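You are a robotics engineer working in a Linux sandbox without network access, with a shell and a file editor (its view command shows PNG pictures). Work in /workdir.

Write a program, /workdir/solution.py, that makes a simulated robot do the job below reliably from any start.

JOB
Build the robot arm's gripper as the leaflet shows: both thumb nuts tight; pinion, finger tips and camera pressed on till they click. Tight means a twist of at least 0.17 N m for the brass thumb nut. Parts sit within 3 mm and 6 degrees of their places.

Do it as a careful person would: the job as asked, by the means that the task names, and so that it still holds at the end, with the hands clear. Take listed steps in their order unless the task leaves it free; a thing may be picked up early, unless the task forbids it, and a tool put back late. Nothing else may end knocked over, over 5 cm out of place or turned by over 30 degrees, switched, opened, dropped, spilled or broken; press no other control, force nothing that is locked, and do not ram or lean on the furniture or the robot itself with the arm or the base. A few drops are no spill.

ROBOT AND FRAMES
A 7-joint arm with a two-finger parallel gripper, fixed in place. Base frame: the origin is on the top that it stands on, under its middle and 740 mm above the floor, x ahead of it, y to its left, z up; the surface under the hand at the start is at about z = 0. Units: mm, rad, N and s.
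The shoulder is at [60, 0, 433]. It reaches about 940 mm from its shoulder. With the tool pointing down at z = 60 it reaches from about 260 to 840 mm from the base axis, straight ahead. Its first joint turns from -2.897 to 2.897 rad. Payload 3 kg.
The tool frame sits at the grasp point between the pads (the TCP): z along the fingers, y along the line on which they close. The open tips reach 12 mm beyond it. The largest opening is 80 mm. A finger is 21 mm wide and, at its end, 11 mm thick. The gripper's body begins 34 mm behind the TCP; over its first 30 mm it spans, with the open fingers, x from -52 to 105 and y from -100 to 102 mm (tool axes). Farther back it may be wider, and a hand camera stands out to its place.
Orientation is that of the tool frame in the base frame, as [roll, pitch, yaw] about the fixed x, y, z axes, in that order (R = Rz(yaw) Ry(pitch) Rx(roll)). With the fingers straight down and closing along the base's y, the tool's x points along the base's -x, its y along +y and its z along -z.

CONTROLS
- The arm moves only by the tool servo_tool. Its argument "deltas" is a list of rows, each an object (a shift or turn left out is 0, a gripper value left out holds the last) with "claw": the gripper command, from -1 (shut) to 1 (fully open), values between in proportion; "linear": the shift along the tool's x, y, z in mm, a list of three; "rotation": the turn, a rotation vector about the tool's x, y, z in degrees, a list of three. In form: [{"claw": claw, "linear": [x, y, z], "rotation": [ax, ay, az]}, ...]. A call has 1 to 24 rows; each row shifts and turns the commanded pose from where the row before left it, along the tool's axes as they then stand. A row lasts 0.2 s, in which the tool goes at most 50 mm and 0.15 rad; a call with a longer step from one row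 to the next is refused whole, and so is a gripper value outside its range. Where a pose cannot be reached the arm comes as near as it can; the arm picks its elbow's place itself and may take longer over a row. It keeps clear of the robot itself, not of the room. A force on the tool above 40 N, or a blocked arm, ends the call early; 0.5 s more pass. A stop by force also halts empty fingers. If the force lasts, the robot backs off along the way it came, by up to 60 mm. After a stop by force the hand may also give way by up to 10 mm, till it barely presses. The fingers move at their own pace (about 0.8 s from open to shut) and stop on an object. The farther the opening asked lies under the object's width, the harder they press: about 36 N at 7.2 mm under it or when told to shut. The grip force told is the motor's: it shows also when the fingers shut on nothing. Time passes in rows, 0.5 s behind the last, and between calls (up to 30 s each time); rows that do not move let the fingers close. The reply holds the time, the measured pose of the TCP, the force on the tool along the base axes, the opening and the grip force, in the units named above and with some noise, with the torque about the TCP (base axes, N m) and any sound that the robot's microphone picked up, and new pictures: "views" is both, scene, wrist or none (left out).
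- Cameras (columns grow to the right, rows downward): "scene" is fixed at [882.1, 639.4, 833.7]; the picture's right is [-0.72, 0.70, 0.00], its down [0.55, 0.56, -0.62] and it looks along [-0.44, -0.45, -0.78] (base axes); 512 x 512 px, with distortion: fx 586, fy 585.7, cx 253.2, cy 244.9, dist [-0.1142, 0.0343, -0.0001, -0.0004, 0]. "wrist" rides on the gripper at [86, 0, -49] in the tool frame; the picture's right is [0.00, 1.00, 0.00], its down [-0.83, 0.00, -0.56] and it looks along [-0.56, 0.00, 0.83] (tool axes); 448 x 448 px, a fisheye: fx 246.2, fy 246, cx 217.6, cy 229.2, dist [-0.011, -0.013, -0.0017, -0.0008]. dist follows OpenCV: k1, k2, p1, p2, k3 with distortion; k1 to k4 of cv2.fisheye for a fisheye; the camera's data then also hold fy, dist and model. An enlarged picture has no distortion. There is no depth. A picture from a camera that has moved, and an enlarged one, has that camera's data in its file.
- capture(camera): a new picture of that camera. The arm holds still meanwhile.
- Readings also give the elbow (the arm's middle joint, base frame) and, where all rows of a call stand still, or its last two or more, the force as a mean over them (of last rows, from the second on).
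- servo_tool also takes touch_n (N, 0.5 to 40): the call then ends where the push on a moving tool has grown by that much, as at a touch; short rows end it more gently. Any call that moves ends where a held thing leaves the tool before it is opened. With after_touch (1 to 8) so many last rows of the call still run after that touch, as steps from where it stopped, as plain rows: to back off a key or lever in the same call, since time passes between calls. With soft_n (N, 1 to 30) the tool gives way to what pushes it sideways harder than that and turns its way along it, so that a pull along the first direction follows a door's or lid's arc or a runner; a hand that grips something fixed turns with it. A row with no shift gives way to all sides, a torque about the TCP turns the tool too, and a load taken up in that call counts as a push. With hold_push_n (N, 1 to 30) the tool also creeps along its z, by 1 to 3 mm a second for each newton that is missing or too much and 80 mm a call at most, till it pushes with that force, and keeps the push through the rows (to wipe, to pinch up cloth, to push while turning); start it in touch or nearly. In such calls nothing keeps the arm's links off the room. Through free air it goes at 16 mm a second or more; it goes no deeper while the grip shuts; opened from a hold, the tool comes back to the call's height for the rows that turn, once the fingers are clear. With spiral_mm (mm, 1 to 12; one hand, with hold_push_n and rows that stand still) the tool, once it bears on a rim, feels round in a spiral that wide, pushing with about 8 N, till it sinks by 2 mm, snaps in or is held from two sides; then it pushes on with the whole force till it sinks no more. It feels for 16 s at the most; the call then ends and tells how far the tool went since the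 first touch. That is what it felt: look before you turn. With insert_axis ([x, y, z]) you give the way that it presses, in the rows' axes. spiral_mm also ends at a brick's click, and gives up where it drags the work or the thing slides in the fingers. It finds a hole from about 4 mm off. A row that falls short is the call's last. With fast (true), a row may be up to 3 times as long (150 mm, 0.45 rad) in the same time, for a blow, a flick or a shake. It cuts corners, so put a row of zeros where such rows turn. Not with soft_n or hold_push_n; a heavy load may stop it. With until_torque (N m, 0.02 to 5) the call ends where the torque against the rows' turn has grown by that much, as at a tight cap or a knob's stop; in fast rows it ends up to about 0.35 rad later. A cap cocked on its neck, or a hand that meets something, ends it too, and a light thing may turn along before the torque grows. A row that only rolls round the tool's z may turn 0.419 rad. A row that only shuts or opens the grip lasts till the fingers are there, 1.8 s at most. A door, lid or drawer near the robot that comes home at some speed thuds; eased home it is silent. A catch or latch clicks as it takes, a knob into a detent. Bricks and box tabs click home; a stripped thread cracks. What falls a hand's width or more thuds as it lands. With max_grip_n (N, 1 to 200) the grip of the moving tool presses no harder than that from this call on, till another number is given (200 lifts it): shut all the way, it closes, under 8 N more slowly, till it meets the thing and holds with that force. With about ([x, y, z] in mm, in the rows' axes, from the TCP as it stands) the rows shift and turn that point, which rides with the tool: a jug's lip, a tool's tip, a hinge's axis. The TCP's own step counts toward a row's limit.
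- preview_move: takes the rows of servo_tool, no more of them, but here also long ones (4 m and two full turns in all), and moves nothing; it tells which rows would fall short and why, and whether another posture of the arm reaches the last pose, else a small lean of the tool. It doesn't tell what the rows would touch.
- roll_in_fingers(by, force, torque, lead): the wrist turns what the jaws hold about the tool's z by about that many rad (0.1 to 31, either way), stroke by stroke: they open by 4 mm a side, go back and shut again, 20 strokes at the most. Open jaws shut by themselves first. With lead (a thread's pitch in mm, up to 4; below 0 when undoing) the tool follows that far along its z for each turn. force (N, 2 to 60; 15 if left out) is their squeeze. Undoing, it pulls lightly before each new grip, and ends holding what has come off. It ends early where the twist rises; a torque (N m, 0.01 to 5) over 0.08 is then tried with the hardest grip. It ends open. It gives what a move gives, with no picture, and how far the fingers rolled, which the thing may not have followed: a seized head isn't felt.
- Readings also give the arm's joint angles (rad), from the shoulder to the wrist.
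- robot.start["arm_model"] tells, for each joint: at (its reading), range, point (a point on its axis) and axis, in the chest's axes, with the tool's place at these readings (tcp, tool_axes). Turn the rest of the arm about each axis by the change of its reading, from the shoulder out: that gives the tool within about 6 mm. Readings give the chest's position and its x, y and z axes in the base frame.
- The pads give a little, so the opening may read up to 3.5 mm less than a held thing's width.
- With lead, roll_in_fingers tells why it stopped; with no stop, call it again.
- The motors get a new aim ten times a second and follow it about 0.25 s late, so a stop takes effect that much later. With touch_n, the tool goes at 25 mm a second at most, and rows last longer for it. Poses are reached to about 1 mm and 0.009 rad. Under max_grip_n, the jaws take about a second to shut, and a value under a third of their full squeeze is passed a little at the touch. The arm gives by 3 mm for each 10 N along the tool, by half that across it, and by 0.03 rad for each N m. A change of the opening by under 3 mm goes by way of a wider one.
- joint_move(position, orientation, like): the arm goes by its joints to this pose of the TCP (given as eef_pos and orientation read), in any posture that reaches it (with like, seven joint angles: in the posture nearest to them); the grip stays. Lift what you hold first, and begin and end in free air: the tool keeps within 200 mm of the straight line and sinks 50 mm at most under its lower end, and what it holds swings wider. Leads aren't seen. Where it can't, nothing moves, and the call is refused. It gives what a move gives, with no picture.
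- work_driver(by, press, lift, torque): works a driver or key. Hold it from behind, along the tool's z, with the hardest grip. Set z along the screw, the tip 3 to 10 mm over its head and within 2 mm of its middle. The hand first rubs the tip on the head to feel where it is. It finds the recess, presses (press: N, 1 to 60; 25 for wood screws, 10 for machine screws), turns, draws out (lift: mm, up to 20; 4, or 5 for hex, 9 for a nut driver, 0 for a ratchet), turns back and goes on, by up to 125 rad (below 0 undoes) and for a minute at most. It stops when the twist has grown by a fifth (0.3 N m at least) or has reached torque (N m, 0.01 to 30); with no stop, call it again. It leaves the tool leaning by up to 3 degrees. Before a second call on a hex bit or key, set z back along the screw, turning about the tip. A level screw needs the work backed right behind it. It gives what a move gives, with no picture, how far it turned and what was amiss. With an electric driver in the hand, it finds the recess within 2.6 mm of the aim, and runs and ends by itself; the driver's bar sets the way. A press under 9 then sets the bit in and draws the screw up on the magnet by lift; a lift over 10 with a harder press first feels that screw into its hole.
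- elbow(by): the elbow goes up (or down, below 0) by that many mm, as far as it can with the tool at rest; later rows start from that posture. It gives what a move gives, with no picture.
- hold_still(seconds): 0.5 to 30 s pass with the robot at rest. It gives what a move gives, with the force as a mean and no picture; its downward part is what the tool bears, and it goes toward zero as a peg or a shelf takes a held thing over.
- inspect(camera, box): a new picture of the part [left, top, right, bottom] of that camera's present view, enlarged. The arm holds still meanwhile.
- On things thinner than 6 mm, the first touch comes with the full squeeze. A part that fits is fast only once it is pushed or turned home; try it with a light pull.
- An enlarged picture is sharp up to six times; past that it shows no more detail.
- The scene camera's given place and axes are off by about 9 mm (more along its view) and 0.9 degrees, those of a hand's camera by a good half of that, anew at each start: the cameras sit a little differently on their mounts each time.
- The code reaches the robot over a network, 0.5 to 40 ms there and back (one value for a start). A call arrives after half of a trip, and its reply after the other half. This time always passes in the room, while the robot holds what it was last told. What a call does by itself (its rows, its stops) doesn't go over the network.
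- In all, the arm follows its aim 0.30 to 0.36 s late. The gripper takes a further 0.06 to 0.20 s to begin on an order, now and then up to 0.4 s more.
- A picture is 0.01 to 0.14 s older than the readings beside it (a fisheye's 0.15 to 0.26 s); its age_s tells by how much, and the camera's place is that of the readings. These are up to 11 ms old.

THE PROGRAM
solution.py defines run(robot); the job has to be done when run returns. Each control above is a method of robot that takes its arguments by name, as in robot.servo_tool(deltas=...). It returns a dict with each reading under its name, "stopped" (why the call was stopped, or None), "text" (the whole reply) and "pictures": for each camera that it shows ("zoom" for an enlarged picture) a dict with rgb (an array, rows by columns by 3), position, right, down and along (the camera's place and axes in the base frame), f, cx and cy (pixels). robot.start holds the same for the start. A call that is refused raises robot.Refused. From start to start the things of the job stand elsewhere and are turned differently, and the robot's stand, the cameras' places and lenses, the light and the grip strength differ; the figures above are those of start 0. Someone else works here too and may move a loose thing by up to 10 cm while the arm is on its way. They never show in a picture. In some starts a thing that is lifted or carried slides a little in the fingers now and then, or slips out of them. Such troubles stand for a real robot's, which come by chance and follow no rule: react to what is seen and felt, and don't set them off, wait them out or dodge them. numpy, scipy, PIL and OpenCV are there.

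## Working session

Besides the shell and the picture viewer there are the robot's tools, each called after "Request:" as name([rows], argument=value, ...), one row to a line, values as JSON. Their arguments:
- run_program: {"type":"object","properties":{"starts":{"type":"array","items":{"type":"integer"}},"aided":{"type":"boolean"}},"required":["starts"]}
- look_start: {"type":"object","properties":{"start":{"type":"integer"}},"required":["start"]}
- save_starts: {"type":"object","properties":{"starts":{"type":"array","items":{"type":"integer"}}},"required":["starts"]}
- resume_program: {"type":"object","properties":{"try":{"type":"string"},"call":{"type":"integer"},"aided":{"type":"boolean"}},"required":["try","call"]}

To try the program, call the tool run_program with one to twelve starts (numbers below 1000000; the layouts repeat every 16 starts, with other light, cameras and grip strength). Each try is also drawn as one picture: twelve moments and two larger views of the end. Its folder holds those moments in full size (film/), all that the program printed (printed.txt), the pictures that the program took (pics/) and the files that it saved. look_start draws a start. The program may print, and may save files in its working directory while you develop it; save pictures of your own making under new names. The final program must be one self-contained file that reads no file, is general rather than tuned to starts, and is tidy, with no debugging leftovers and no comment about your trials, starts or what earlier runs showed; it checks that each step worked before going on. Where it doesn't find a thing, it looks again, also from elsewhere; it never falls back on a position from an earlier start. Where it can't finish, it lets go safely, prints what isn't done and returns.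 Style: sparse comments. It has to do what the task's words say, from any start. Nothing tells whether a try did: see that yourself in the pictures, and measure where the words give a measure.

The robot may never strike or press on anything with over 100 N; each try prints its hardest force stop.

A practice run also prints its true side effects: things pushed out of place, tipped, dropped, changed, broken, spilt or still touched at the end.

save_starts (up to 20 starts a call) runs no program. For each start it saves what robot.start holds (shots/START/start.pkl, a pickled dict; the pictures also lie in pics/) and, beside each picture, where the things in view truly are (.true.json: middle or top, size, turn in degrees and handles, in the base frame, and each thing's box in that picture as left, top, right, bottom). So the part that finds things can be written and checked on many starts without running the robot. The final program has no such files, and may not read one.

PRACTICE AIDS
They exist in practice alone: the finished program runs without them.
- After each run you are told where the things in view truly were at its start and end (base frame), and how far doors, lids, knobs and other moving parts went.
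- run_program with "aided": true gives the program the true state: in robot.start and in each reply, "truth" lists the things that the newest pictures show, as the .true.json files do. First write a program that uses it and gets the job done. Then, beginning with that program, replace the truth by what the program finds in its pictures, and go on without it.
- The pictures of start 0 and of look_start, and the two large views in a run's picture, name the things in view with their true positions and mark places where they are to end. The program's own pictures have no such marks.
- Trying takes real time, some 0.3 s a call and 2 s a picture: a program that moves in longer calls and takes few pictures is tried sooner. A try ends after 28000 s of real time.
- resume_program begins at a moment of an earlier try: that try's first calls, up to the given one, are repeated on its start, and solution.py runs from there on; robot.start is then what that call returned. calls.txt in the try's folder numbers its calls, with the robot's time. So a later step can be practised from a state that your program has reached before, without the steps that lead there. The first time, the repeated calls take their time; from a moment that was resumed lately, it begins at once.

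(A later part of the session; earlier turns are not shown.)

```bash
cd /workdir && ls && ls dev && cat dev/build.sh && cat dev/geo.py && cat dev/models.py
```

```text
dev
pics
runs
shots
solution.py
start0
tmp
arm.py
ba0.py
base.py
build.sh
dbg.py
debug.py
exp_arm.py
geo.py
geo_old.py
house.pkl
job0.py
job1.py
layouts.pkl
mk_layouts.py
models.py
models_old.py
mont.py
plan.py
show.py
show2.py
show3.py
sight.py
t_house.py
t_parts.py
t_plan.py
t_scene.py
t_steps.py
t_survey.py
tri.py
views10.pkl
views4.pkl
views7.pkl
views8.pkl
cd /workdir; cat dev/geo.py dev/models.py dev/sight.py dev/arm.py dev/plan.py dev/job0.py dev/debug.py dev/job1.py "$@" > solution.py; python3 -c "import ast;ast.parse(open('solution.py').read())"
import cv2
import numpy as np
from scipy.spatial import ConvexHull, cKDTree
from scipy.spatial.transform import Rotation


# ---------------------------------------------------------------- frames

def turn(vector):
    return Rotation.from_rotvec(np.asarray(vector, float)).as_matrix()


def frame(place=(0, 0, 0), axes=None):
    T = np.eye(4)
    T[:3, 3] = place
    if axes is not None:
        T[:3, :3] = axes
    return T


def flat(x, y, z, yaw):
    return frame((x, y, z), turn((0, 0, yaw)))


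def apply(T, points):
    return np.asarray(points, float) @ T[:3, :3].T + T[:3, 3]


def inverse(T):
    return frame(-T[:3, :3].T @ T[:3, 3], T[:3, :3].T)


def shifted(T, by):
    return frame(T[:3, 3] + by, T[:3, :3])


def yaw_of(T):
    return np.arctan2(T[1, 0], T[0, 0])


def wrap(angle, period=2 * np.pi):
    return (angle + period / 2) % period - period / 2


def rotation_between(A, B):
    """The rotation vector, in base axes, that takes A's axes to B's."""
    return Rotation.from_matrix(B[:3, :3] @ A[:3, :3].T).as_rotvec()


# ---------------------------------------------------------------- solids

class Solid:
    """A convex body: the hull of its corners, grown by a radius."""

    def __init__(self, corners, radius=0.0):
        self.corners = np.asarray(corners, float)
        self.radius = radius


def prism(outline, z0, z1, radius=0.0):
    return Solid([(x, y, z) for z in {z0 + radius, z1 - radius} for x, y in outline], radius)


def box(x0, x1, y0, y1, z0, z1, radius=0.0):
    r = radius
    return prism([(x, y) for x in (x0 + r, x1 - r) for y in (y0 + r, y1 - r)], z0, z1, r)


def circle(x, y, r, n=36):
    a = np.arange(n) * 2 * np.pi / n
    return np.c_[x + r * np.cos(a), y + r * np.sin(a)]


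def rod(x, y, r, z0, z1, radius=0.0):
    return prism(circle(x, y, r - radius), z0, z1, radius)


def rounded(hx, hy, r):
    ring = circle(0, 0, r, 24) @ turn((0, 0, np.pi / 24))[:2, :2] / np.cos(np.pi / 24)
    return ring + np.sign(ring) * (hx - r, hy - r)


def surface(solids, spacing):
    """Points all over the faces of the solids."""
    points = []
    for solid in solids:
        hull = ConvexHull(solid.corners)
        for corners, plane in zip(solid.corners[hull.simplices], hull.equations):
            n = int(np.linalg.norm(corners - corners[[1, 2, 0]], axis=1).max() / spacing) + 1
            shares = np.array([(i, j, n - i - j) for i in range(n + 1) for j in range(n + 1 - i)]) / n
            points.append(shares @ corners + plane[:3] * solid.radius)
    points = np.concatenate(points)
    points = points[np.argsort(-np.abs(points).sum(1))]
    return points[np.unique(np.round(points / spacing), axis=0, return_index=True)[1]]


def bounds(solids):
    return (np.min([s.corners.min(0) - s.radius for s in solids], 0),
            np.max([s.corners.max(0) + s.radius for s in solids], 0))


def distance_to_block(origin, rays, solid, T, margin=0.0):
    """How far the rays go before they meet the solid's bounding box; inf where they miss it."""
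    low, high = bounds([solid])
    start, along = apply(inverse(T), origin), rays @ T[:3, :3] + 1e-9
    a, b = (low - margin - start) / along, (high + margin - start) / along
    enter, leave = np.minimum(a, b).max(1), np.maximum(a, b).min(1)
    return np.where((enter < leave) & (leave > 0), enter, np.inf)


# ---------------------------------------------------------------- pictures

class View:
    """A picture with its camera, whose stated place is corrected by `mount`."""

    def __init__(self, picture, mount=np.zeros(6)):
        self.picture = picture
        self.rgb = np.asarray(picture['rgb'])
        self.focal = np.array([picture['f'], picture.get('fy', picture['f'])])
        self.centre = np.array([picture['cx'], picture['cy']])
        self.model = picture.get('model')
        self.dist = np.asarray(picture.get('dist', ()), float)
        axes = np.array([picture['right'], picture['down'], picture['along']], float)
        u, _, vt = np.linalg.svd(axes)
        self.stated = frame(picture['position'], (u @ vt).T)
        self.inks = {}
        self.correct(mount)

    def correct(self, mount):
        self.pose = self.stated @ frame(mount[:3], turn(mount[3:]))

    def depth(self, points):
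        return (points - self.pose[:3, 3]) @ self.pose[:3, 2]

    def project(self, points):
        q = (np.atleast_2d(points) - self.pose[:3, 3]) @ self.pose[:3, :3]
        if self.model == 'fisheye':
            r = np.maximum(np.hypot(q[:, 0], q[:, 1]), 1e-9)
            t = np.arctan2(r, q[:, 2])
            xy = q[:, :2] * (t * np.polyval([*self.dist[::-1], 1], np.minimum(t * t, 2)) / r)[:, None]
        else:
            xy = q[:, :2] / np.maximum(q[:, 2:], 1e-3)
            if self.model:
                r2 = np.minimum((xy ** 2).sum(1, keepdims=True), 1)
                xy = xy * (1 + self.dist[0] * r2 + self.dist[1] * r2 ** 2)
        return xy * self.focal + self.centre

    def rays(self, pixels):
        seen = (np.atleast_2d(pixels) - self.centre) / self.focal
        if self.model == 'fisheye':
            r = np.maximum(np.linalg.norm(seen, axis=1), 1e-9)
            t = r
            for _ in range(6):
                t = r / np.polyval([*self.dist[::-1], 1], np.minimum(t * t, 2))
            q = np.c_[seen * (np.sin(t) / r)[:, None], np.cos(t)]
        else:
            xy = seen
            for _ in range(6 if self.model else 0):
                r2 = (xy ** 2).sum(1, keepdims=True)
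                xy = seen / (1 + self.dist[0] * r2 + self.dist[1] * r2 ** 2)
            q = np.c_[xy, np.ones(len(xy))]
        return q / np.linalg.norm(q, axis=1, keepdims=True) @ self.pose[:3, :3].T

    def on_level(self, pixels, z):
        rays = self.rays(pixels)
        return self.pose[:3, 3] + rays * ((z - self.pose[2, 3]) / np.minimum(rays[:, 2], -0.02))[:, None]

    def ink(self, name):
        """A one-channel picture in which the named colour is high."""
        if name not in self.inks:
            rgb = cv2.GaussianBlur(self.rgb.astype(np.float32), (0, 0), 0.8)
            r, g, b = np.moveaxis(rgb, 2, 0)
            total = r + g + b + 45
            self.inks[name] = {
                'light': lambda: total / total.mean() / 2,
                'dark': lambda: -total / total.mean() / 2,
                'white': lambda: (r - 0.3 * g) / total.mean() * 2,
                'blue': lambda: (2 * b - r - g) / total,
                'warm': lambda: 2 * (r - b) / total,
                'green': lambda: 3 * (2 * g - r - b) / total - total / total.mean() / 3,
            }[name]()
        return self.inks[name]


def sample(image, pixels):
    pixels = pixels.astype(np.float32)
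    return cv2.remap(image, pixels[..., 0], pixels[..., 1], cv2.INTER_LINEAR, borderMode=cv2.BORDER_REPLICATE)


def hull_of(view, solid, T):
    """The solid's outline in the picture: corner numbers, pixels, outward normals, radius in pixels."""
    corners = apply(T, solid.corners)
    pixels = view.project(corners)
    order = cv2.convexHull(pixels.astype(np.float32), returnPoints=False)[:, 0]
    ring = pixels[order]
    sides = np.roll(ring, -1, 0) - ring
    normals = np.c_[sides[:, 1], -sides[:, 0]] / np.maximum(np.linalg.norm(sides, axis=1, keepdims=True), 1e-9)
    return order, ring, normals, solid.radius * view.focal[0] / max(view.depth(corners.mean(0)), 1)


def within(hull, pixels, margin):
    _, ring, normals, radius = hull
    return (pixels @ normals.T - (ring * normals).sum(1)).max(1) < radius + margin


def outline(view, solids, T, hiding=(), spacing=4.0):
    """Points on the joint outline of the solids: in their frame, normals in the picture, radii."""
    hulls = [hull_of(view, s, T) for s in solids]
    points, normals, radii, owner = [], [], [], []
    for i, (solid, (order, ring, outward, _)) in enumerate(zip(solids, hulls)):
        ends = np.r_[0, np.cumsum(np.linalg.norm(np.roll(ring, -1, 0) - ring, axis=1))]
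        at = np.linspace(0, ends[-1], int(np.clip(ends[-1] / spacing, 4, 400)), endpoint=False) + 1e-3
        side = np.clip(np.searchsorted(ends, at) - 1, 0, len(order) - 1)
        share = ((at - ends[side]) / np.maximum(np.diff(ends)[side], 1e-9))[:, None]
        points.append(solid.corners[order[side]] * (1 - share) + solid.corners[np.roll(order, -1)[side]] * share)
        normals.append(outward[side])
        radii.append(np.full(len(at), solid.radius))
        owner.append(np.full(len(at), i))
    points, normals, radii, owner = map(np.concatenate, (points, normals, radii, owner))
    pixels = edge_pixels(view, apply(T, points), normals, radii)
    keep = ((pixels > 4) & (pixels < np.array(view.rgb.shape[1::-1]) - 5)).all(1)
    for i, hull in enumerate(hulls):
        keep &= (owner == i) | ~within(hull, pixels + 2 * normals, 0.3)
    for solid, place in hiding:
        keep &= ~within(hull_of(view, solid, place), pixels, 5)
    return points[keep], normals[keep], radii[keep]


def edge_pixels(view, points, normals, radii):
    """Where rounded edges show: a sphere off the lens axis is drawn wider."""
    rays = points - view.pose[:3, 3]
    across = np.c_[-normals[:, 1], normals[:, 0], np.zeros(len(normals))] @ view.pose[:3, :3].T
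    out = np.cross(across, rays)
    out /= np.maximum(np.linalg.norm(out, axis=1, keepdims=True), 1e-9)
    return view.project(points + out * radii[:, None])


def find_edges(view, ink, pixels, normals, reach):
    """The offsets along the normals at which the ink drops most, and the size of the drop."""
    steps = np.arange(-reach - 3, reach + 3.1, 0.5)
    line = pixels[:, None] + normals[:, None] * steps[:, None]
    side = np.c_[-normals[:, 1], normals[:, 0]][:, None]
    level = sum(sample(view.ink(ink), line + k * side) for k in (-1, 0, 1)) / 3
    drop = level[:, :-4] - level[:, 4:]
    at = steps[2:-2]
    best = np.argmax((drop * np.exp(-0.5 * (at / (reach + 1)) ** 2))[:, 2:-2], axis=1) + 2
    rows = np.arange(len(pixels))
    strength = drop[rows, best]
    colour = sum(sample(view.rgb.astype(np.float32), line + k * side) for k in (-1, 0, 1))
    change = np.linalg.norm(colour[:, :-4] - colour[:, 4:], axis=2)
    near = best[:, None] + np.arange(-2, 3)
    best = np.clip(best + np.argmax(change[rows[:, None], near], axis=1) - 2, 1, len(at) - 2)
    a, b, c = (change[rows, best + k] for k in (-1, 0, 1))
    return at[best] + 0.25 * np.clip((a - c) / np.minimum(a - 2 * b + c, -1e-6), -2, 2), strength


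def fit_edges(scene, start, spread, reaches=(12, 8, 5, 3, 3)):
    """Fits parameters so that model outlines meet the edges in pictures.

    scene(x) lists (view, pose, features, hiding), a feature being (solids, ink); spread is
    how far each parameter is expected to lie from its start. Returns the parameters, the
    share of the outline that was matched, and the parameters' standard errors.
    """
    start, spread = np.asarray(start, float), np.asarray(spread, float)
    x = start.copy()
    step = np.minimum(spread * 1e-3, 1e-3)
    for reach in reaches:
        marks = []
        for i, (view, T, features, hiding) in enumerate(scene(x)):
            found = []
            for solids, ink in features:
                points, normals, radii = outline(view, solids, T, hiding)
                if len(points):
                    pixels = edge_pixels(view, apply(T, points), normals, radii)
                    offset, strength = find_edges(view, ink, pixels, normals, reach)
                    bulge = ((pixels - view.project(apply(T, points))) * normals).sum(1)
                    found.append((points, normals, (pixels * normals).sum(1) + offset - bulge, strength))
            if found:
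                marks.append((i, *map(np.concatenate, zip(*found))))
        if not marks:
            return x, 0.0, spread

        def misses(x):
            now = scene(x)
            return np.concatenate([(now[i][0].project(apply(now[i][1], p)) * n).sum(1) - at for i, p, n, at, _ in marks])

        trust = np.clip((np.concatenate([m[4] for m in marks]) - 0.01) / 0.05, 0, 1)
        miss = misses(x)
        J = np.array([(misses(x + d) - miss) / d.sum() for d in np.diag(step)]).T
        move = np.zeros(len(x))
        for scale in np.geomspace(reach, max(reach / 4, 0.7), 8):
            left = miss + J @ move
            weight = trust / (1 + (left / scale) ** 2) ** 2 / 9
            H = J.T @ (J * weight[:, None]) + np.diag(spread ** -2.0)
            move = -np.linalg.solve(H, J.T @ (miss * weight) + (x - start) / spread ** 2)
        x = x + move
    scene(x)
    matched = np.mean((np.abs(miss + J @ move) < 1.5) & (trust > 0.3))
    return x, matched, np.sqrt(np.diag(np.linalg.inv(H)))


# ---------------------------------------------------------------- the kit
# Each part has its origin on its underside. The housing's is on the table, under the servo's
# shaft, with the camera's peg at +x, +y.

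DECK, RIM, POST_TOP, STUD_TOP = 34.8, 40.5, 59.5, 74.6
STUDS = (46.0, -46.0)
PEG = (50.0, 48.0)
JAW_POST = 38.0


def jaw_solids():
    teeth = [prism([(x - 2.1, 18.8), (x + 2.1, 18.8), (x + 0.5, 14.1), (x - 0.5, 14.1), (x, 21)], 0, 24)
             for x in -72.7 + 2 * np.pi * np.arange(12)]
    return [box(-76, 5, 18.8, 30.9, 0, 24), box(-5, 5, -8, 20, 14.5, 24), box(-5, 5, -8, 8, 14.5, 43.8),
            box(-2.9, 2.9, -5, 5, 42, 56.8, 0.5), *teeth]


def pinion_solids():
    tooth = np.array([(12.5, -1.7), (12.5, 1.7), (16, 1.35), (16, -1.35), (17.9, 0.5), (17.9, -0.5)])
    return [rod(0, 0, 13.5, 1, 11.2), *[prism(tooth @ turn((0, 0, k * np.pi / 8))[:2, :2], 1, 11.2) for k in range(16)]]


SOLIDS = {
    'housing': [box(-83.8, 83.8, -58, 58, 0, 6), prism(rounded(66, 57, 6.5), 6, DECK), box(-66, 66, -34.9, 34.9, DECK, RIM),
                *[rod(0, y, 7.4, DECK, POST_TOP) for y in STUDS], *[rod(0, y, 2.9, POST_TOP, STUD_TOP, 0.5) for y in STUDS]],
    'peg': [box(PEG[0] - 4, PEG[0] + 4, PEG[1] - 4, PEG[1] + 4, DECK, 46.4, 0.4)],
    'servo': [box(-30, 10, -10, 10, 0, 37.2, 0.5), box(-37, 17, -9.8, 9.8, 27.8, 29.8, 0.3),
              rod(0, 0, 6.3, 36, 39.6), rod(0, 0, 3, 39.1, 46.2, 0.5)],
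    'pinion': pinion_solids(),
    'jaw': jaw_solids(),
    'bridge': [prism(rounded(18.5, 56.5, 8.5), 0, 4, 0.5), box(-8, 8, -14, 14, 0, 16, 1)],
    'nut': [rod(0, 0, 12.15, 4.5, 14), rod(0, 0, 7, 0, 5)],
    'tip': [box(-7.5, 7.5, -10, 10, 0, 23.2, 1.8)],
    'camera': [box(-9, 9, -9, 9, 0, 22.3, 1.6), rod(0, 0, 6.5, 21, 27.8, 0.5)],
    'leaflet': [box(-210, 210, -3, 0, 0, 297)],
    'stand': [box(-180, 147, -135, 215, 70, 100)],
}
LEAFLET_LEAN = frame(axes=turn((0.47, 0, 0)))
POCKET = box(-30.5, 10.5, -10.5, 10.5, DECK, DECK)

# Outlines that show as edges, each with the ink that is higher inside it.
FEATURES = {
    'housing': [(SOLIDS['housing'], 'white'), (SOLIDS['peg'], 'dark'), ([POCKET], 'dark'),
                ([box(20.1, 62, -13.7, 13.7, 40.2, 40.2)], 'light'), ([box(-62, -40.1, -13.7, 13.7, 40.2, 40.2)], 'light'),
                ([box(-62, 62, -31.4, 31.4, RIM, RIM)], 'dark')],
    'servo': [(SOLIDS['servo'][:3], 'dark'), (SOLIDS['servo'][3:], 'warm')],
    'pinion': [(SOLIDS['pinion'], 'warm')],
    'jaw': [(SOLIDS['jaw'], 'blue')],
    'bridge': [(SOLIDS['bridge'], 'dark')],
    'nut': [(SOLIDS['nut'], 'warm'), ([rod(0, 0, 3.65, 14, 14)], 'dark')],
    'tip': [(SOLIDS['tip'], 'warm')],
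    'camera': [(SOLIDS['camera'], 'dark')],
}
COUNT = {'servo': 1, 'pinion': 1, 'jaw': 2, 'bridge': 1, 'nut': 2, 'tip': 2, 'camera': 1}
SYMMETRY = {'housing': 2, 'servo': 1, 'pinion': 16, 'jaw': 1, 'bridge': 2, 'nut': 24, 'tip': 2, 'camera': 4}
SURFACES = {kind: surface(solids, {'leaflet': 12, 'stand': 8}.get(kind, 3)) for kind, solids in SOLIDS.items()}


class Thing:
    def __init__(self, kind, pose, score=1.0):
        self.kind, self.pose, self.score = kind, pose, score

    @property
    def middle(self):
        return apply(self.pose, np.mean(bounds(SOLIDS[self.kind]), 0))

    @property
    def points(self):
        return apply(self.pose, SURFACES[self.kind])

    @property
    def blocks(self):
        return [(solid, self.pose) for solid in SOLIDS[self.kind][:7 if self.kind == 'housing' else 4]]
```

```bash
cd /workdir && cat dev/sight.py && cat dev/arm.py
```

```text
# ---------------------------------------------------------------- finding things

def table_tint(view):
    """The table's colour in this picture, or None if too little of it shows."""
    r, g, b = np.moveaxis(view.rgb.astype(np.float32), 2, 0)
    green = (g > 1.12 * r) & (g > 1.02 * b) & (g > 30)
    return np.median(tints(view)[green], 0) if green.mean() > 0.03 else None


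def tints(view):
    r, g, b = np.moveaxis(np.log(cv2.GaussianBlur(view.rgb.astype(np.float32), (0, 0), 0.6) + 8), 2, 0)
    return np.dstack([r - g, b - g, g])


def colour_masks(view, table):
    red, blue, light = np.moveaxis(tints(view) - table, 2, 0)
    hue, strength = np.degrees(np.arctan2(blue, red)), np.hypot(red, blue)
    bare = ((strength < 0.1) & (light > -0.9)).astype(np.float32)
    light = light - cv2.blur(light * bare, (81, 81)) / (cv2.blur(bare, (81, 81)) + 0.01)
    plain = (hue > -8) & (hue < 58) & (strength > 0.16) & (strength < 0.48)
    return {
        'table': (strength < 0.12) & (light > -0.65),
        'white': plain & (light > -0.3),
        'servo': (red > -0.06) & (strength < 0.48) & (light < np.where(plain, -0.5, -0.7)),
        'bridge': plain & (light < -0.02),
        'jaw': (hue > 75) & (hue < 135) & (strength > 0.3),
        'tip': (hue > -12) & (hue < 15) & (strength > 0.55),
        'pinion': (hue > -40) & (hue < -12) & (strength > 0.45),
        'nut': (hue > -85) & (hue < -40) & (strength > 0.35),
        'camera': (hue > -178) & (hue < -115) & (strength > 0.16) & (light < -0.15),
    }


def covered(view, blocks, margin):
    """The pixels in which any of the blocks shows."""
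    rows, columns = view.rgb.shape[:2]
    grid = np.stack(np.meshgrid(np.arange(1.5, columns, 4), np.arange(1.5, rows, 4)), -1)
    rays = view.rays(grid.reshape(-1, 2))
    hit = np.zeros(len(rays), bool)
    for solid, T in blocks:
        hit |= np.isfinite(distance_to_block(view.pose[:3, 3], rays, solid, T, margin))
    return cv2.resize(hit.reshape(grid.shape[:2]).astype(np.float32), (columns, rows)) > 0.3


def silhouette(view, solids, T, scale=1.0):
    """The solids drawn on a small patch, and the patch's corner in the scaled picture."""
    rings = [view.project(apply(T, s.corners + s.radius * np.sign(s.corners - s.corners.mean(0)))) * scale for s in solids]
    corner = np.floor(np.concatenate(rings).min(0)).astype(int) - 5
    size = np.clip(np.ceil(np.concatenate(rings).max(0)).astype(int) + 6 - corner, 1, 2000)
    patch = np.zeros(size[::-1], np.uint8)
    for ring in rings:
        cv2.fillConvexPoly(patch, cv2.convexHull(np.round((ring - corner) * 16).astype(np.int32)), 1, shift=4)
    return patch, corner


def cut(image, corner, size):
    """A part of the image; zero where it lies outside."""
    shift = np.float32([[1, 0, -corner[0]], [0, 1, -corner[1]]])
    return cv2.warpAffine(image, shift, (int(size[0]), int(size[1])), flags=cv2.INTER_NEAREST)


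def match(view, evidence, kind, poses, reach):
    """Slides the kind's silhouette, in each pose, over evidence (+1 its colour, -1 not, 0 unknown)."""
    solids = SOLIDS[kind]
    low, high = bounds(solids)
    middle = Thing(kind, poses[0]).middle
    per_mm = np.linalg.norm(np.diff(view.project([middle, middle + view.pose[:3, 0]]), axis=0))
    scale = min(1.0, 55 / (np.linalg.norm(high - low) * per_mm))
    small = cv2.warpAffine(cv2.GaussianBlur(evidence, (0, 0), 0.4 / scale), np.float32([[scale, 0, 0], [0, scale, 0]]),
                           tuple(int(n * scale) + 1 for n in evidence.shape[::-1]))
    slack = int(reach * per_mm * scale) + 2
    best = Thing(kind, poses[0], -1.0)
    for T in poses:
        patch, corner = silhouette(view, solids, T, scale)
        ring = cv2.dilate(patch, np.ones((7, 7), np.uint8)) - patch
        near = cut(small, corner - slack, np.array(patch.shape[::-1]) + 2 * slack)
        score = (cv2.matchTemplate(near, patch.astype(np.float32), cv2.TM_CCORR)
                 - cv2.matchTemplate(np.maximum(near, 0), ring.astype(np.float32), cv2.TM_CCORR)) / max(patch.sum(), 1)
        _, top, _, at = cv2.minMaxLoc(score)
        if top > best.score:
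            middle = Thing(kind, T).middle
            moved = view.on_level(view.project(middle) + (np.array(at) - slack) / scale, middle[2])[0]
            best = Thing(kind, shifted(T, moved - middle), top)
    return best


def turned_poses(kind, place, count=24):
    """The kind upright with its middle over place, in all turns that look different."""
    middle = np.mean(bounds(SOLIDS[kind]), 0) * (1, 1, 0)
    period = 2 * np.pi / SYMMETRY[kind]
    turns = 1 if kind == 'nut' else max(count // SYMMETRY[kind], 4)
    return [flat(*place[:2], 0, k * period / turns) @ frame(-middle) for k in range(turns)]


def refine(view, thing, hiding=(), reaches=(8, 5, 3, 3)):
    """The thing after a fit of its place and turn; its score is the share of its outline found."""
    def pose(x):
        return shifted(thing.pose, (x[0], x[1], 0)) @ frame(axes=turn(thing.pose[2, :3] * x[2]))
    x, matched, _ = fit_edges(lambda x: [(view, pose(x), FEATURES[thing.kind], hiding)], np.zeros(3), (4, 4, 0.15), reaches)
    return Thing(thing.kind, pose(x), matched)


def spot(view, table, hiding, kinds=COUNT):
    """The loose parts that stand on the table in this picture."""
    masks = colour_masks(view, table)
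    blind = covered(view, hiding, 3)
    coloured = np.any([masks[kind] for kind in ('jaw', 'tip', 'pinion', 'nut', 'camera')], 0)
    found = []
    for kind in kinds:
        low, high = bounds(SOLIDS[kind])
        evidence = np.where(blind, 0, np.where(masks[kind], 1, np.where(coloured, -0.2, -1))).astype(np.float32)
        if kind in ('camera', 'servo', 'nut'):
            evidence[(evidence < 0) & ~masks['table']] = 0.0
        tried = np.zeros(blind.shape, bool)
        for _ in range(8):
            count, labels, stats, centres = cv2.connectedComponentsWithStats(((evidence > 0) & ~tried).astype(np.uint8))
            places = view.on_level(centres, 0.4 * high[2])
            area = stats[:, 4] * (np.linalg.norm(places - view.pose[:3, 3], axis=1) / view.focal[0]) ** 2
            area /= np.prod(np.sort(high - low)[1:])
            likely = [i for i in range(1, count) if 0.1 < area[i] < 5 and stats[i, 4] > 12 and np.hypot(*places[i, :2]) < 1050]
            if not likely:
                break
            i = min(likely, key=lambda i: abs(np.log(area[i] / 0.8)))
            thing = match(view, evidence, kind, turned_poses(kind, places[i]), 0.5 * np.linalg.norm(high - low))
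            thing = match(view, evidence, kind, [thing.pose @ flat(0, 0, 0, a) for a in (0, -0.13, -0.065, 0.065, 0.13)], 8)
            patch, corner = silhouette(view, SOLIDS[kind], thing.pose)
            ring = cv2.dilate(patch, np.ones((9, 9), np.uint8)) > patch
            on_table = cut(masks['table'].astype(np.uint8), corner, patch.shape[::-1])[ring].mean()
            if thing.score > 0.3 and on_table > 0.25:
                found.append(thing)
                evidence[cut(cv2.dilate(patch, np.ones((3, 3), np.uint8)), -corner, blind.shape[::-1]) > 0] = 0
            else:
                tried |= labels == i
    kept = []
    for thing in sorted(found, key=lambda t: -t.score):
        if all(np.linalg.norm((thing.middle - other.middle)[:2]) > (40 if {thing.kind, other.kind} == {'servo', 'bridge'} else 12)
               for other in kept):
            kept.append(thing)
    return kept


CELL = 5.0
GROUND = np.dstack([*np.meshgrid(*[np.arange(-220, 220) * CELL] * 2), np.zeros((440, 440))])


def ground_map(view, image, z=0.0):
    """The image as seen from above, at a level, in the cells of GROUND."""
    places = GROUND + (0, 0, z)
    pixels = view.project(places.reshape(-1, 3)).reshape(*places.shape[:2], 2)
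    seen = ((pixels > 0) & (pixels < np.array(image.shape[::-1]) - 1)).all(2) & (view.depth(places) > 50)
    return sample(image.astype(np.float32), pixels) * seen


def find_housing(view, table):
    """A white block with table all round it; which end is which is left open."""
    masks = colour_masks(view, table)
    radius = np.hypot(*np.mgrid[-28:29, -28:29]) * CELL
    disc, ring = radius < 55, (radius > 112) & (radius < 140)
    white, green = ground_map(view, masks['white'], 20), ground_map(view, masks['table'], 20)
    score = cv2.filter2D(white, -1, disc / disc.sum()) * cv2.filter2D(green, -1, ring / ring.sum())
    place = GROUND[np.unravel_index(np.argmax(score), score.shape)]
    evidence = np.where(masks['white'], 1, np.where(masks['table'], -1, 0.2)).astype(np.float32)
    housing = match(view, evidence, 'housing', turned_poses('housing', place, 48), 40)
    return housing if score.max() > 0.35 and housing.score > 0.5 else None


def find_leaflet(view, table, housing):
    """The leaflet, by its lower edge: white behind it, table in front and beyond both ends."""
    masks = colour_masks(view, table)
    white, green = ground_map(view, masks['white']), ground_map(view, masks['table'])
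    row, column = np.round(housing.pose[1::-1, 3] / CELL + len(white) / 2).astype(int)
    white, green, places = (m[max(row - 130, 0):row + 130, max(column - 130, 0):column + 130] for m in (white, green, GROUND))
    down_rows, across = np.mgrid[-52:53, -52:53] * CELL
    best, found = 0.45, None
    for yaw in np.radians(np.arange(0, 360, 3)):
        x, y = across * np.cos(yaw) + down_rows * np.sin(yaw), down_rows * np.cos(yaw) - across * np.sin(yaw)
        behind, front = (np.abs(x) < 205) & (y < 0) & (y > -45), (np.abs(x) < 210) & (y > 0) & (y < 20)
        ends = (np.abs(np.abs(x) - 230) < 18) & (np.abs(y + 5) < 8)
        score = (cv2.filter2D(white, -1, behind / behind.sum())
                 * cv2.filter2D(green, -1, 0.7 * front / front.sum() + 0.3 * ends / ends.sum()))
        score *= (housing.pose[:2, 3] - places[..., :2]) @ (-np.sin(yaw), np.cos(yaw)) > 60
        if score.max() > best:
            best = score.max()
            found = Thing('leaflet', flat(*places[np.unravel_index(np.argmax(score), score.shape)], yaw) @ LEAFLET_LEAN, best)
    return found


# ---------------------------------------------------------------- the arm's shape and reach

SHOULDER = np.array([60.0, 0.0, 433.0])
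UP = np.array([0.0, 0.0, 1.0])


def down(yaw):
    c, s = np.cos(yaw), np.sin(yaw)
    return np.array([[c, s, 0], [s, -c, 0], [0, 0, -1.0]])


def backed(T, by):
    return shifted(T, -by * T[:3, 2])


def raised(T, height):
    return shifted(T, UP * max(height - T[2, 3], 0))


def lean_of(T):
    axis = np.cross(-UP, T[:3, 2])
    return axis / max(np.linalg.norm(axis), 1e-9) * np.arctan2(np.linalg.norm(axis), -T[2, 2])


def bearing(place):
    return np.arctan2(place[1] - SHOULDER[1], place[0] - SHOULDER[0])


def wrist_turn(T):
    """How far the hand is turned on the arm, counted so that its blind sector is never crossed."""
    return wrap(yaw_of(turn(-lean_of(T)) @ T[:3, :3]) - np.pi - bearing(T[:3, 3]) - 0.785) + 0.785


def wrist_of(T):
    flange = T[:3, 3] - 207 * T[:3, 2]
    inward = np.cross(T[:3, 2], np.cross(SHOULDER - flange, T[:3, 2]))
    return flange + 88 * inward / np.linalg.norm(inward)


def in_reach(T):
    return 220 < np.linalg.norm(wrist_of(T) - SHOULDER) < 708 and -1.9 < wrist_turn(T) < 3.45


def hand_blocks(opening):
    """The hand in the tool frame, as (x0, x1, y0, y1, front); each block reaches back for good."""
    h = opening / 2
    fingers = [(-10.5, 10.5, *sorted((side * h, side * (h + thick))), front)
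               for side in (-1, 1) for thick, front in ((11.5, 12), (23, -3.5), (28, -19.5))]
    return np.array([*fingers, (-35, 35, -104, 104, -28), (-55, 0, -24, 24, -42.5), (-45, 0, -60, 60, -40),
                     (79, 103, -15, 15, -46), (0, 103, -15, 15, -57), (-70, 70, -70, 70, -100)])


def hand_solids(opening):
    """What shows of the hand in its own camera."""
    h = opening / 2
    fingers = [Solid([(x, side * y, z) for x in (-10.5, 10.5) for y, z in section])
               for side in (-1, 1) for section in (((h, 12), (h + 11.5, 12), (h, -9), (h + 12, -9)),
                                                   ((h + 7, -3), (h + 13, -3), (h + 12, -34), (h + 27, -34), (h + 27, -20)))]
    return [*fingers, box(-32, 32, -102, 102, -100, -33)]


def line_between(A, B, step):
    """Poses on the straight way from A to B, one to a row."""
    shift, spin = (B - A)[:3, 3], rotation_between(A, B)
    rows = int(max(np.linalg.norm(shift) / step, np.linalg.norm(spin) / 0.13)) + 1
    return [frame(A[:3, 3] + u * shift, turn(u * spin) @ A[:3, :3]) for u in np.arange(1, rows + 1) / rows]


def rows_through(start, poses):
    steps = [inverse(A) @ B for A, B in zip([start, *poses], poses)]
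    return [{'linear': D[:3, 3].tolist(), 'rotation': Rotation.from_matrix(D[:3, :3]).as_rotvec(degrees=True).tolist()}
            for D in steps]


class Chain:
    """The arm's joints."""

    def __init__(self, start):
        model = start['arm_model']
        chest = frame(start['chest position'], np.array(start['chest axes']).T)
        self.zero, self.limits = np.array(model['at']), np.array(model['range']).T
        self.points, self.axes = apply(chest, model['point']), np.array(model['axis']) @ chest[:3, :3].T
        self.tool = chest @ frame(model['tcp'], np.array(model['tool_axes']).T)

    def forward(self, angles):
        T, axes, points = np.eye(4), [], []
        for point, axis, R in zip(self.points, self.axes, turn(self.axes * (angles - self.zero)[:, None])):
            axes.append(T[:3, :3] @ axis)
            points.append(apply(T, point))
            T = T @ frame(point - R @ point, R)
        return T @ self.tool, np.array(axes), np.array(points)

    def posture(self, T):
        """Joint angles for the pose, with the elbow up and the forearm untwisted; None if out of reach."""
        angles = np.array([bearing(wrist_of(T)), 0.4, 0, 2.2, 0, 0.5, -wrist_turn(T)])
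        freedom = np.diag([1, 1, 0.3, 1, 0.3, 1, 1])
        for _ in range(60):
            now, axes, points = self.forward(angles)
            miss = np.r_[(T - now)[:3, 3] / 300, rotation_between(now, T)]
            if np.linalg.norm(miss) < 1e-3:
                return angles
            J = np.vstack([np.cross(axes, now[:3, 3] - points).T / 300, axes.T])
            step = freedom @ J.T @ np.linalg.solve(J @ freedom @ J.T + 0.002 * np.eye(6), miss)
            angles = np.clip(angles + step / max(np.abs(step).max() / 0.3, 1), self.limits[0] + 0.04, self.limits[1] - 0.04)
        return None


# ---------------------------------------------------------------- driving the arm

class Arm:
    def __init__(self, robot):
        self.robot = robot
        self.chain = Chain(robot.start)
        self.note(robot.start)
        self.aim = self.pose.copy()
        self.lens = View(robot.start['pictures']['wrist'])
        self.mount = inverse(self.pose) @ self.lens.stated
        self.at_rest = True

    def note(self, reply):
        self.reply = reply
        self.pose = frame(reply['eef_pos'], Rotation.from_euler('xyz', reply['orientation']).as_matrix())
        self.angles = np.array(reply['joint angles'])
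        self.width = reply['grip_width']
        self.force = np.array(reply.get('mean force', reply['contact_force']))
        self.clicked = 'click' in reply['text']

    def follow(self, poses, **options):
        """Runs through the poses; False if the call was cut short."""
        rows = rows_through(self.aim, poses)
        self.at_rest = False
        for first in range(0, len(rows), 24):
            self.note(self.robot.servo_tool(deltas=rows[first:first + 24], **options))
            if self.reply['stopped'] or 'commanded pose' in self.reply['text']:
                self.aim = self.pose.copy()
                return False
        self.aim = poses[-1] if np.linalg.norm((poses[-1] - self.pose)[:3, 3]) < 15 else self.pose.copy()
        return True

    def move(self, T, step=45.0, rest=0, **options):
        done = self.follow(line_between(self.aim, T, step) + [T] * rest, **options)
        self.at_rest = done and rest > 1
        return done

    def swing(self, T, angles):
        """Goes to T by the joints; False if that is refused or cut short."""
        try:
            self.note(self.robot.joint_move(position=T[:3, 3].tolist(), like=angles.tolist(),
                                            orientation=Rotation.from_matrix(T[:3, :3]).as_euler('xyz').tolist()))
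        except self.robot.Refused:
            return False
        self.at_rest = False
        self.aim = self.pose.copy() if self.reply['stopped'] else T
        return not self.reply['stopped']

    def can_follow(self, poses):
        return 'fall short' not in self.robot.preview_move(deltas=rows_through(self.aim, poses))['text']

    def settle(self, T, within=0.4):
        """Goes to T and takes out what the arm misses it by."""
        self.move(T, 20, rest=2)
        for _ in range(3):
            miss, askew = (T - self.pose)[:3, 3], rotation_between(self.pose, T)
            if np.hypot(*miss[:2]) < within and np.linalg.norm(askew) < 0.012:
                break
            self.move(frame(self.aim[:3, 3] + 0.7 * miss, turn(0.6 * askew) @ self.aim[:3, :3]), rest=2)

    def grip(self, opening, **options):
        self.note(self.robot.servo_tool(deltas=[{'claw': float(np.clip(opening / 40 - 1, -1, 1))}], **options))

    def pixel_of(self, points, T):
        self.lens.pose = T @ self.mount
        return self.lens.project(points)

    def look(self, point, half):
        """An enlarged picture that spans `half` mm to each side of the point."""
        if not self.at_rest:
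            self.note(self.robot.hold_still(seconds=0.5))
            self.at_rest = True
        centre = self.pixel_of(point, self.pose)[0]
        reach = max(np.arctan2(half, np.linalg.norm(point - self.lens.pose[:3, 3])) * self.lens.focal[0], 30)
        if reach > 125:
            view = View(self.robot.capture(camera='wrist')['pictures']['wrist'])
        else:
            centre = np.clip(centre, reach, len(self.lens.rgb) - reach)
            box = [int(v) for v in (*(centre - reach), *(centre + reach))]
            view = View(self.robot.inspect(camera='wrist', box=box)['pictures']['zoom'])
        view.tool, view.pose = self.pose.copy(), self.pose @ self.mount
        view.hand = [(solid, view.tool) for solid in hand_solids(self.width)]
        return view


# ---------------------------------------------------------------- what stands about

class Room:
    def __init__(self):
        self.fixed = [Thing('stand', np.eye(4))]
        self.loose = []
        self.bare = np.zeros(GROUND.shape[:2], bool)

    def points(self, without=None):
        return np.concatenate([thing.points for thing in self.fixed + self.loose if thing is not without])

    def blocks(self):
        return [block for thing in self.fixed for block in thing.blocks]


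def clearance(T, blocks, points, most=15.0):
    """How far the hand at T, and the forearm, stay from the points and the table."""
    corners = np.array([(x, y, front) for x0, x1, y0, y1, front in blocks for x in (x0, x1) for y in (y0, y1)])
    heights = apply(T, corners)[:, 2]
    least = min(most, heights[np.abs(corners[:, 2] - 12) > 0.1].min())
    local = (points - T[:3, 3]) @ T[:3, :3]
    local = local[(np.abs(local[:, 0] - 20) < 90 + most) & (np.abs(local[:, 1]) < 104 + most) & (local[:, 2] < blocks[:, 4].max() + most)]
    for x0, x1, y0, y1, front in blocks:
        x, y, z = local[local[:, 2] < front + least].T
        if len(x):
            gaps = np.maximum([np.abs(x - (x0 + x1) / 2) - (x1 - x0) / 2, np.abs(y - (y0 + y1) / 2) - (y1 - y0) / 2, z - front], 0)
            least = min(least, np.sqrt((gaps ** 2).sum(0).min()))
    wrist = wrist_of(T)
    high = points[points[:, 2] > wrist[2] - 90]
    for joint in (wrist, 0.8 * wrist + 0.2 * SHOULDER, T[:3, 3] - 207 * T[:3, 2]):
        if len(high):
            least = min(least, np.linalg.norm(high - joint, axis=1).min() - 72)
    return least
```

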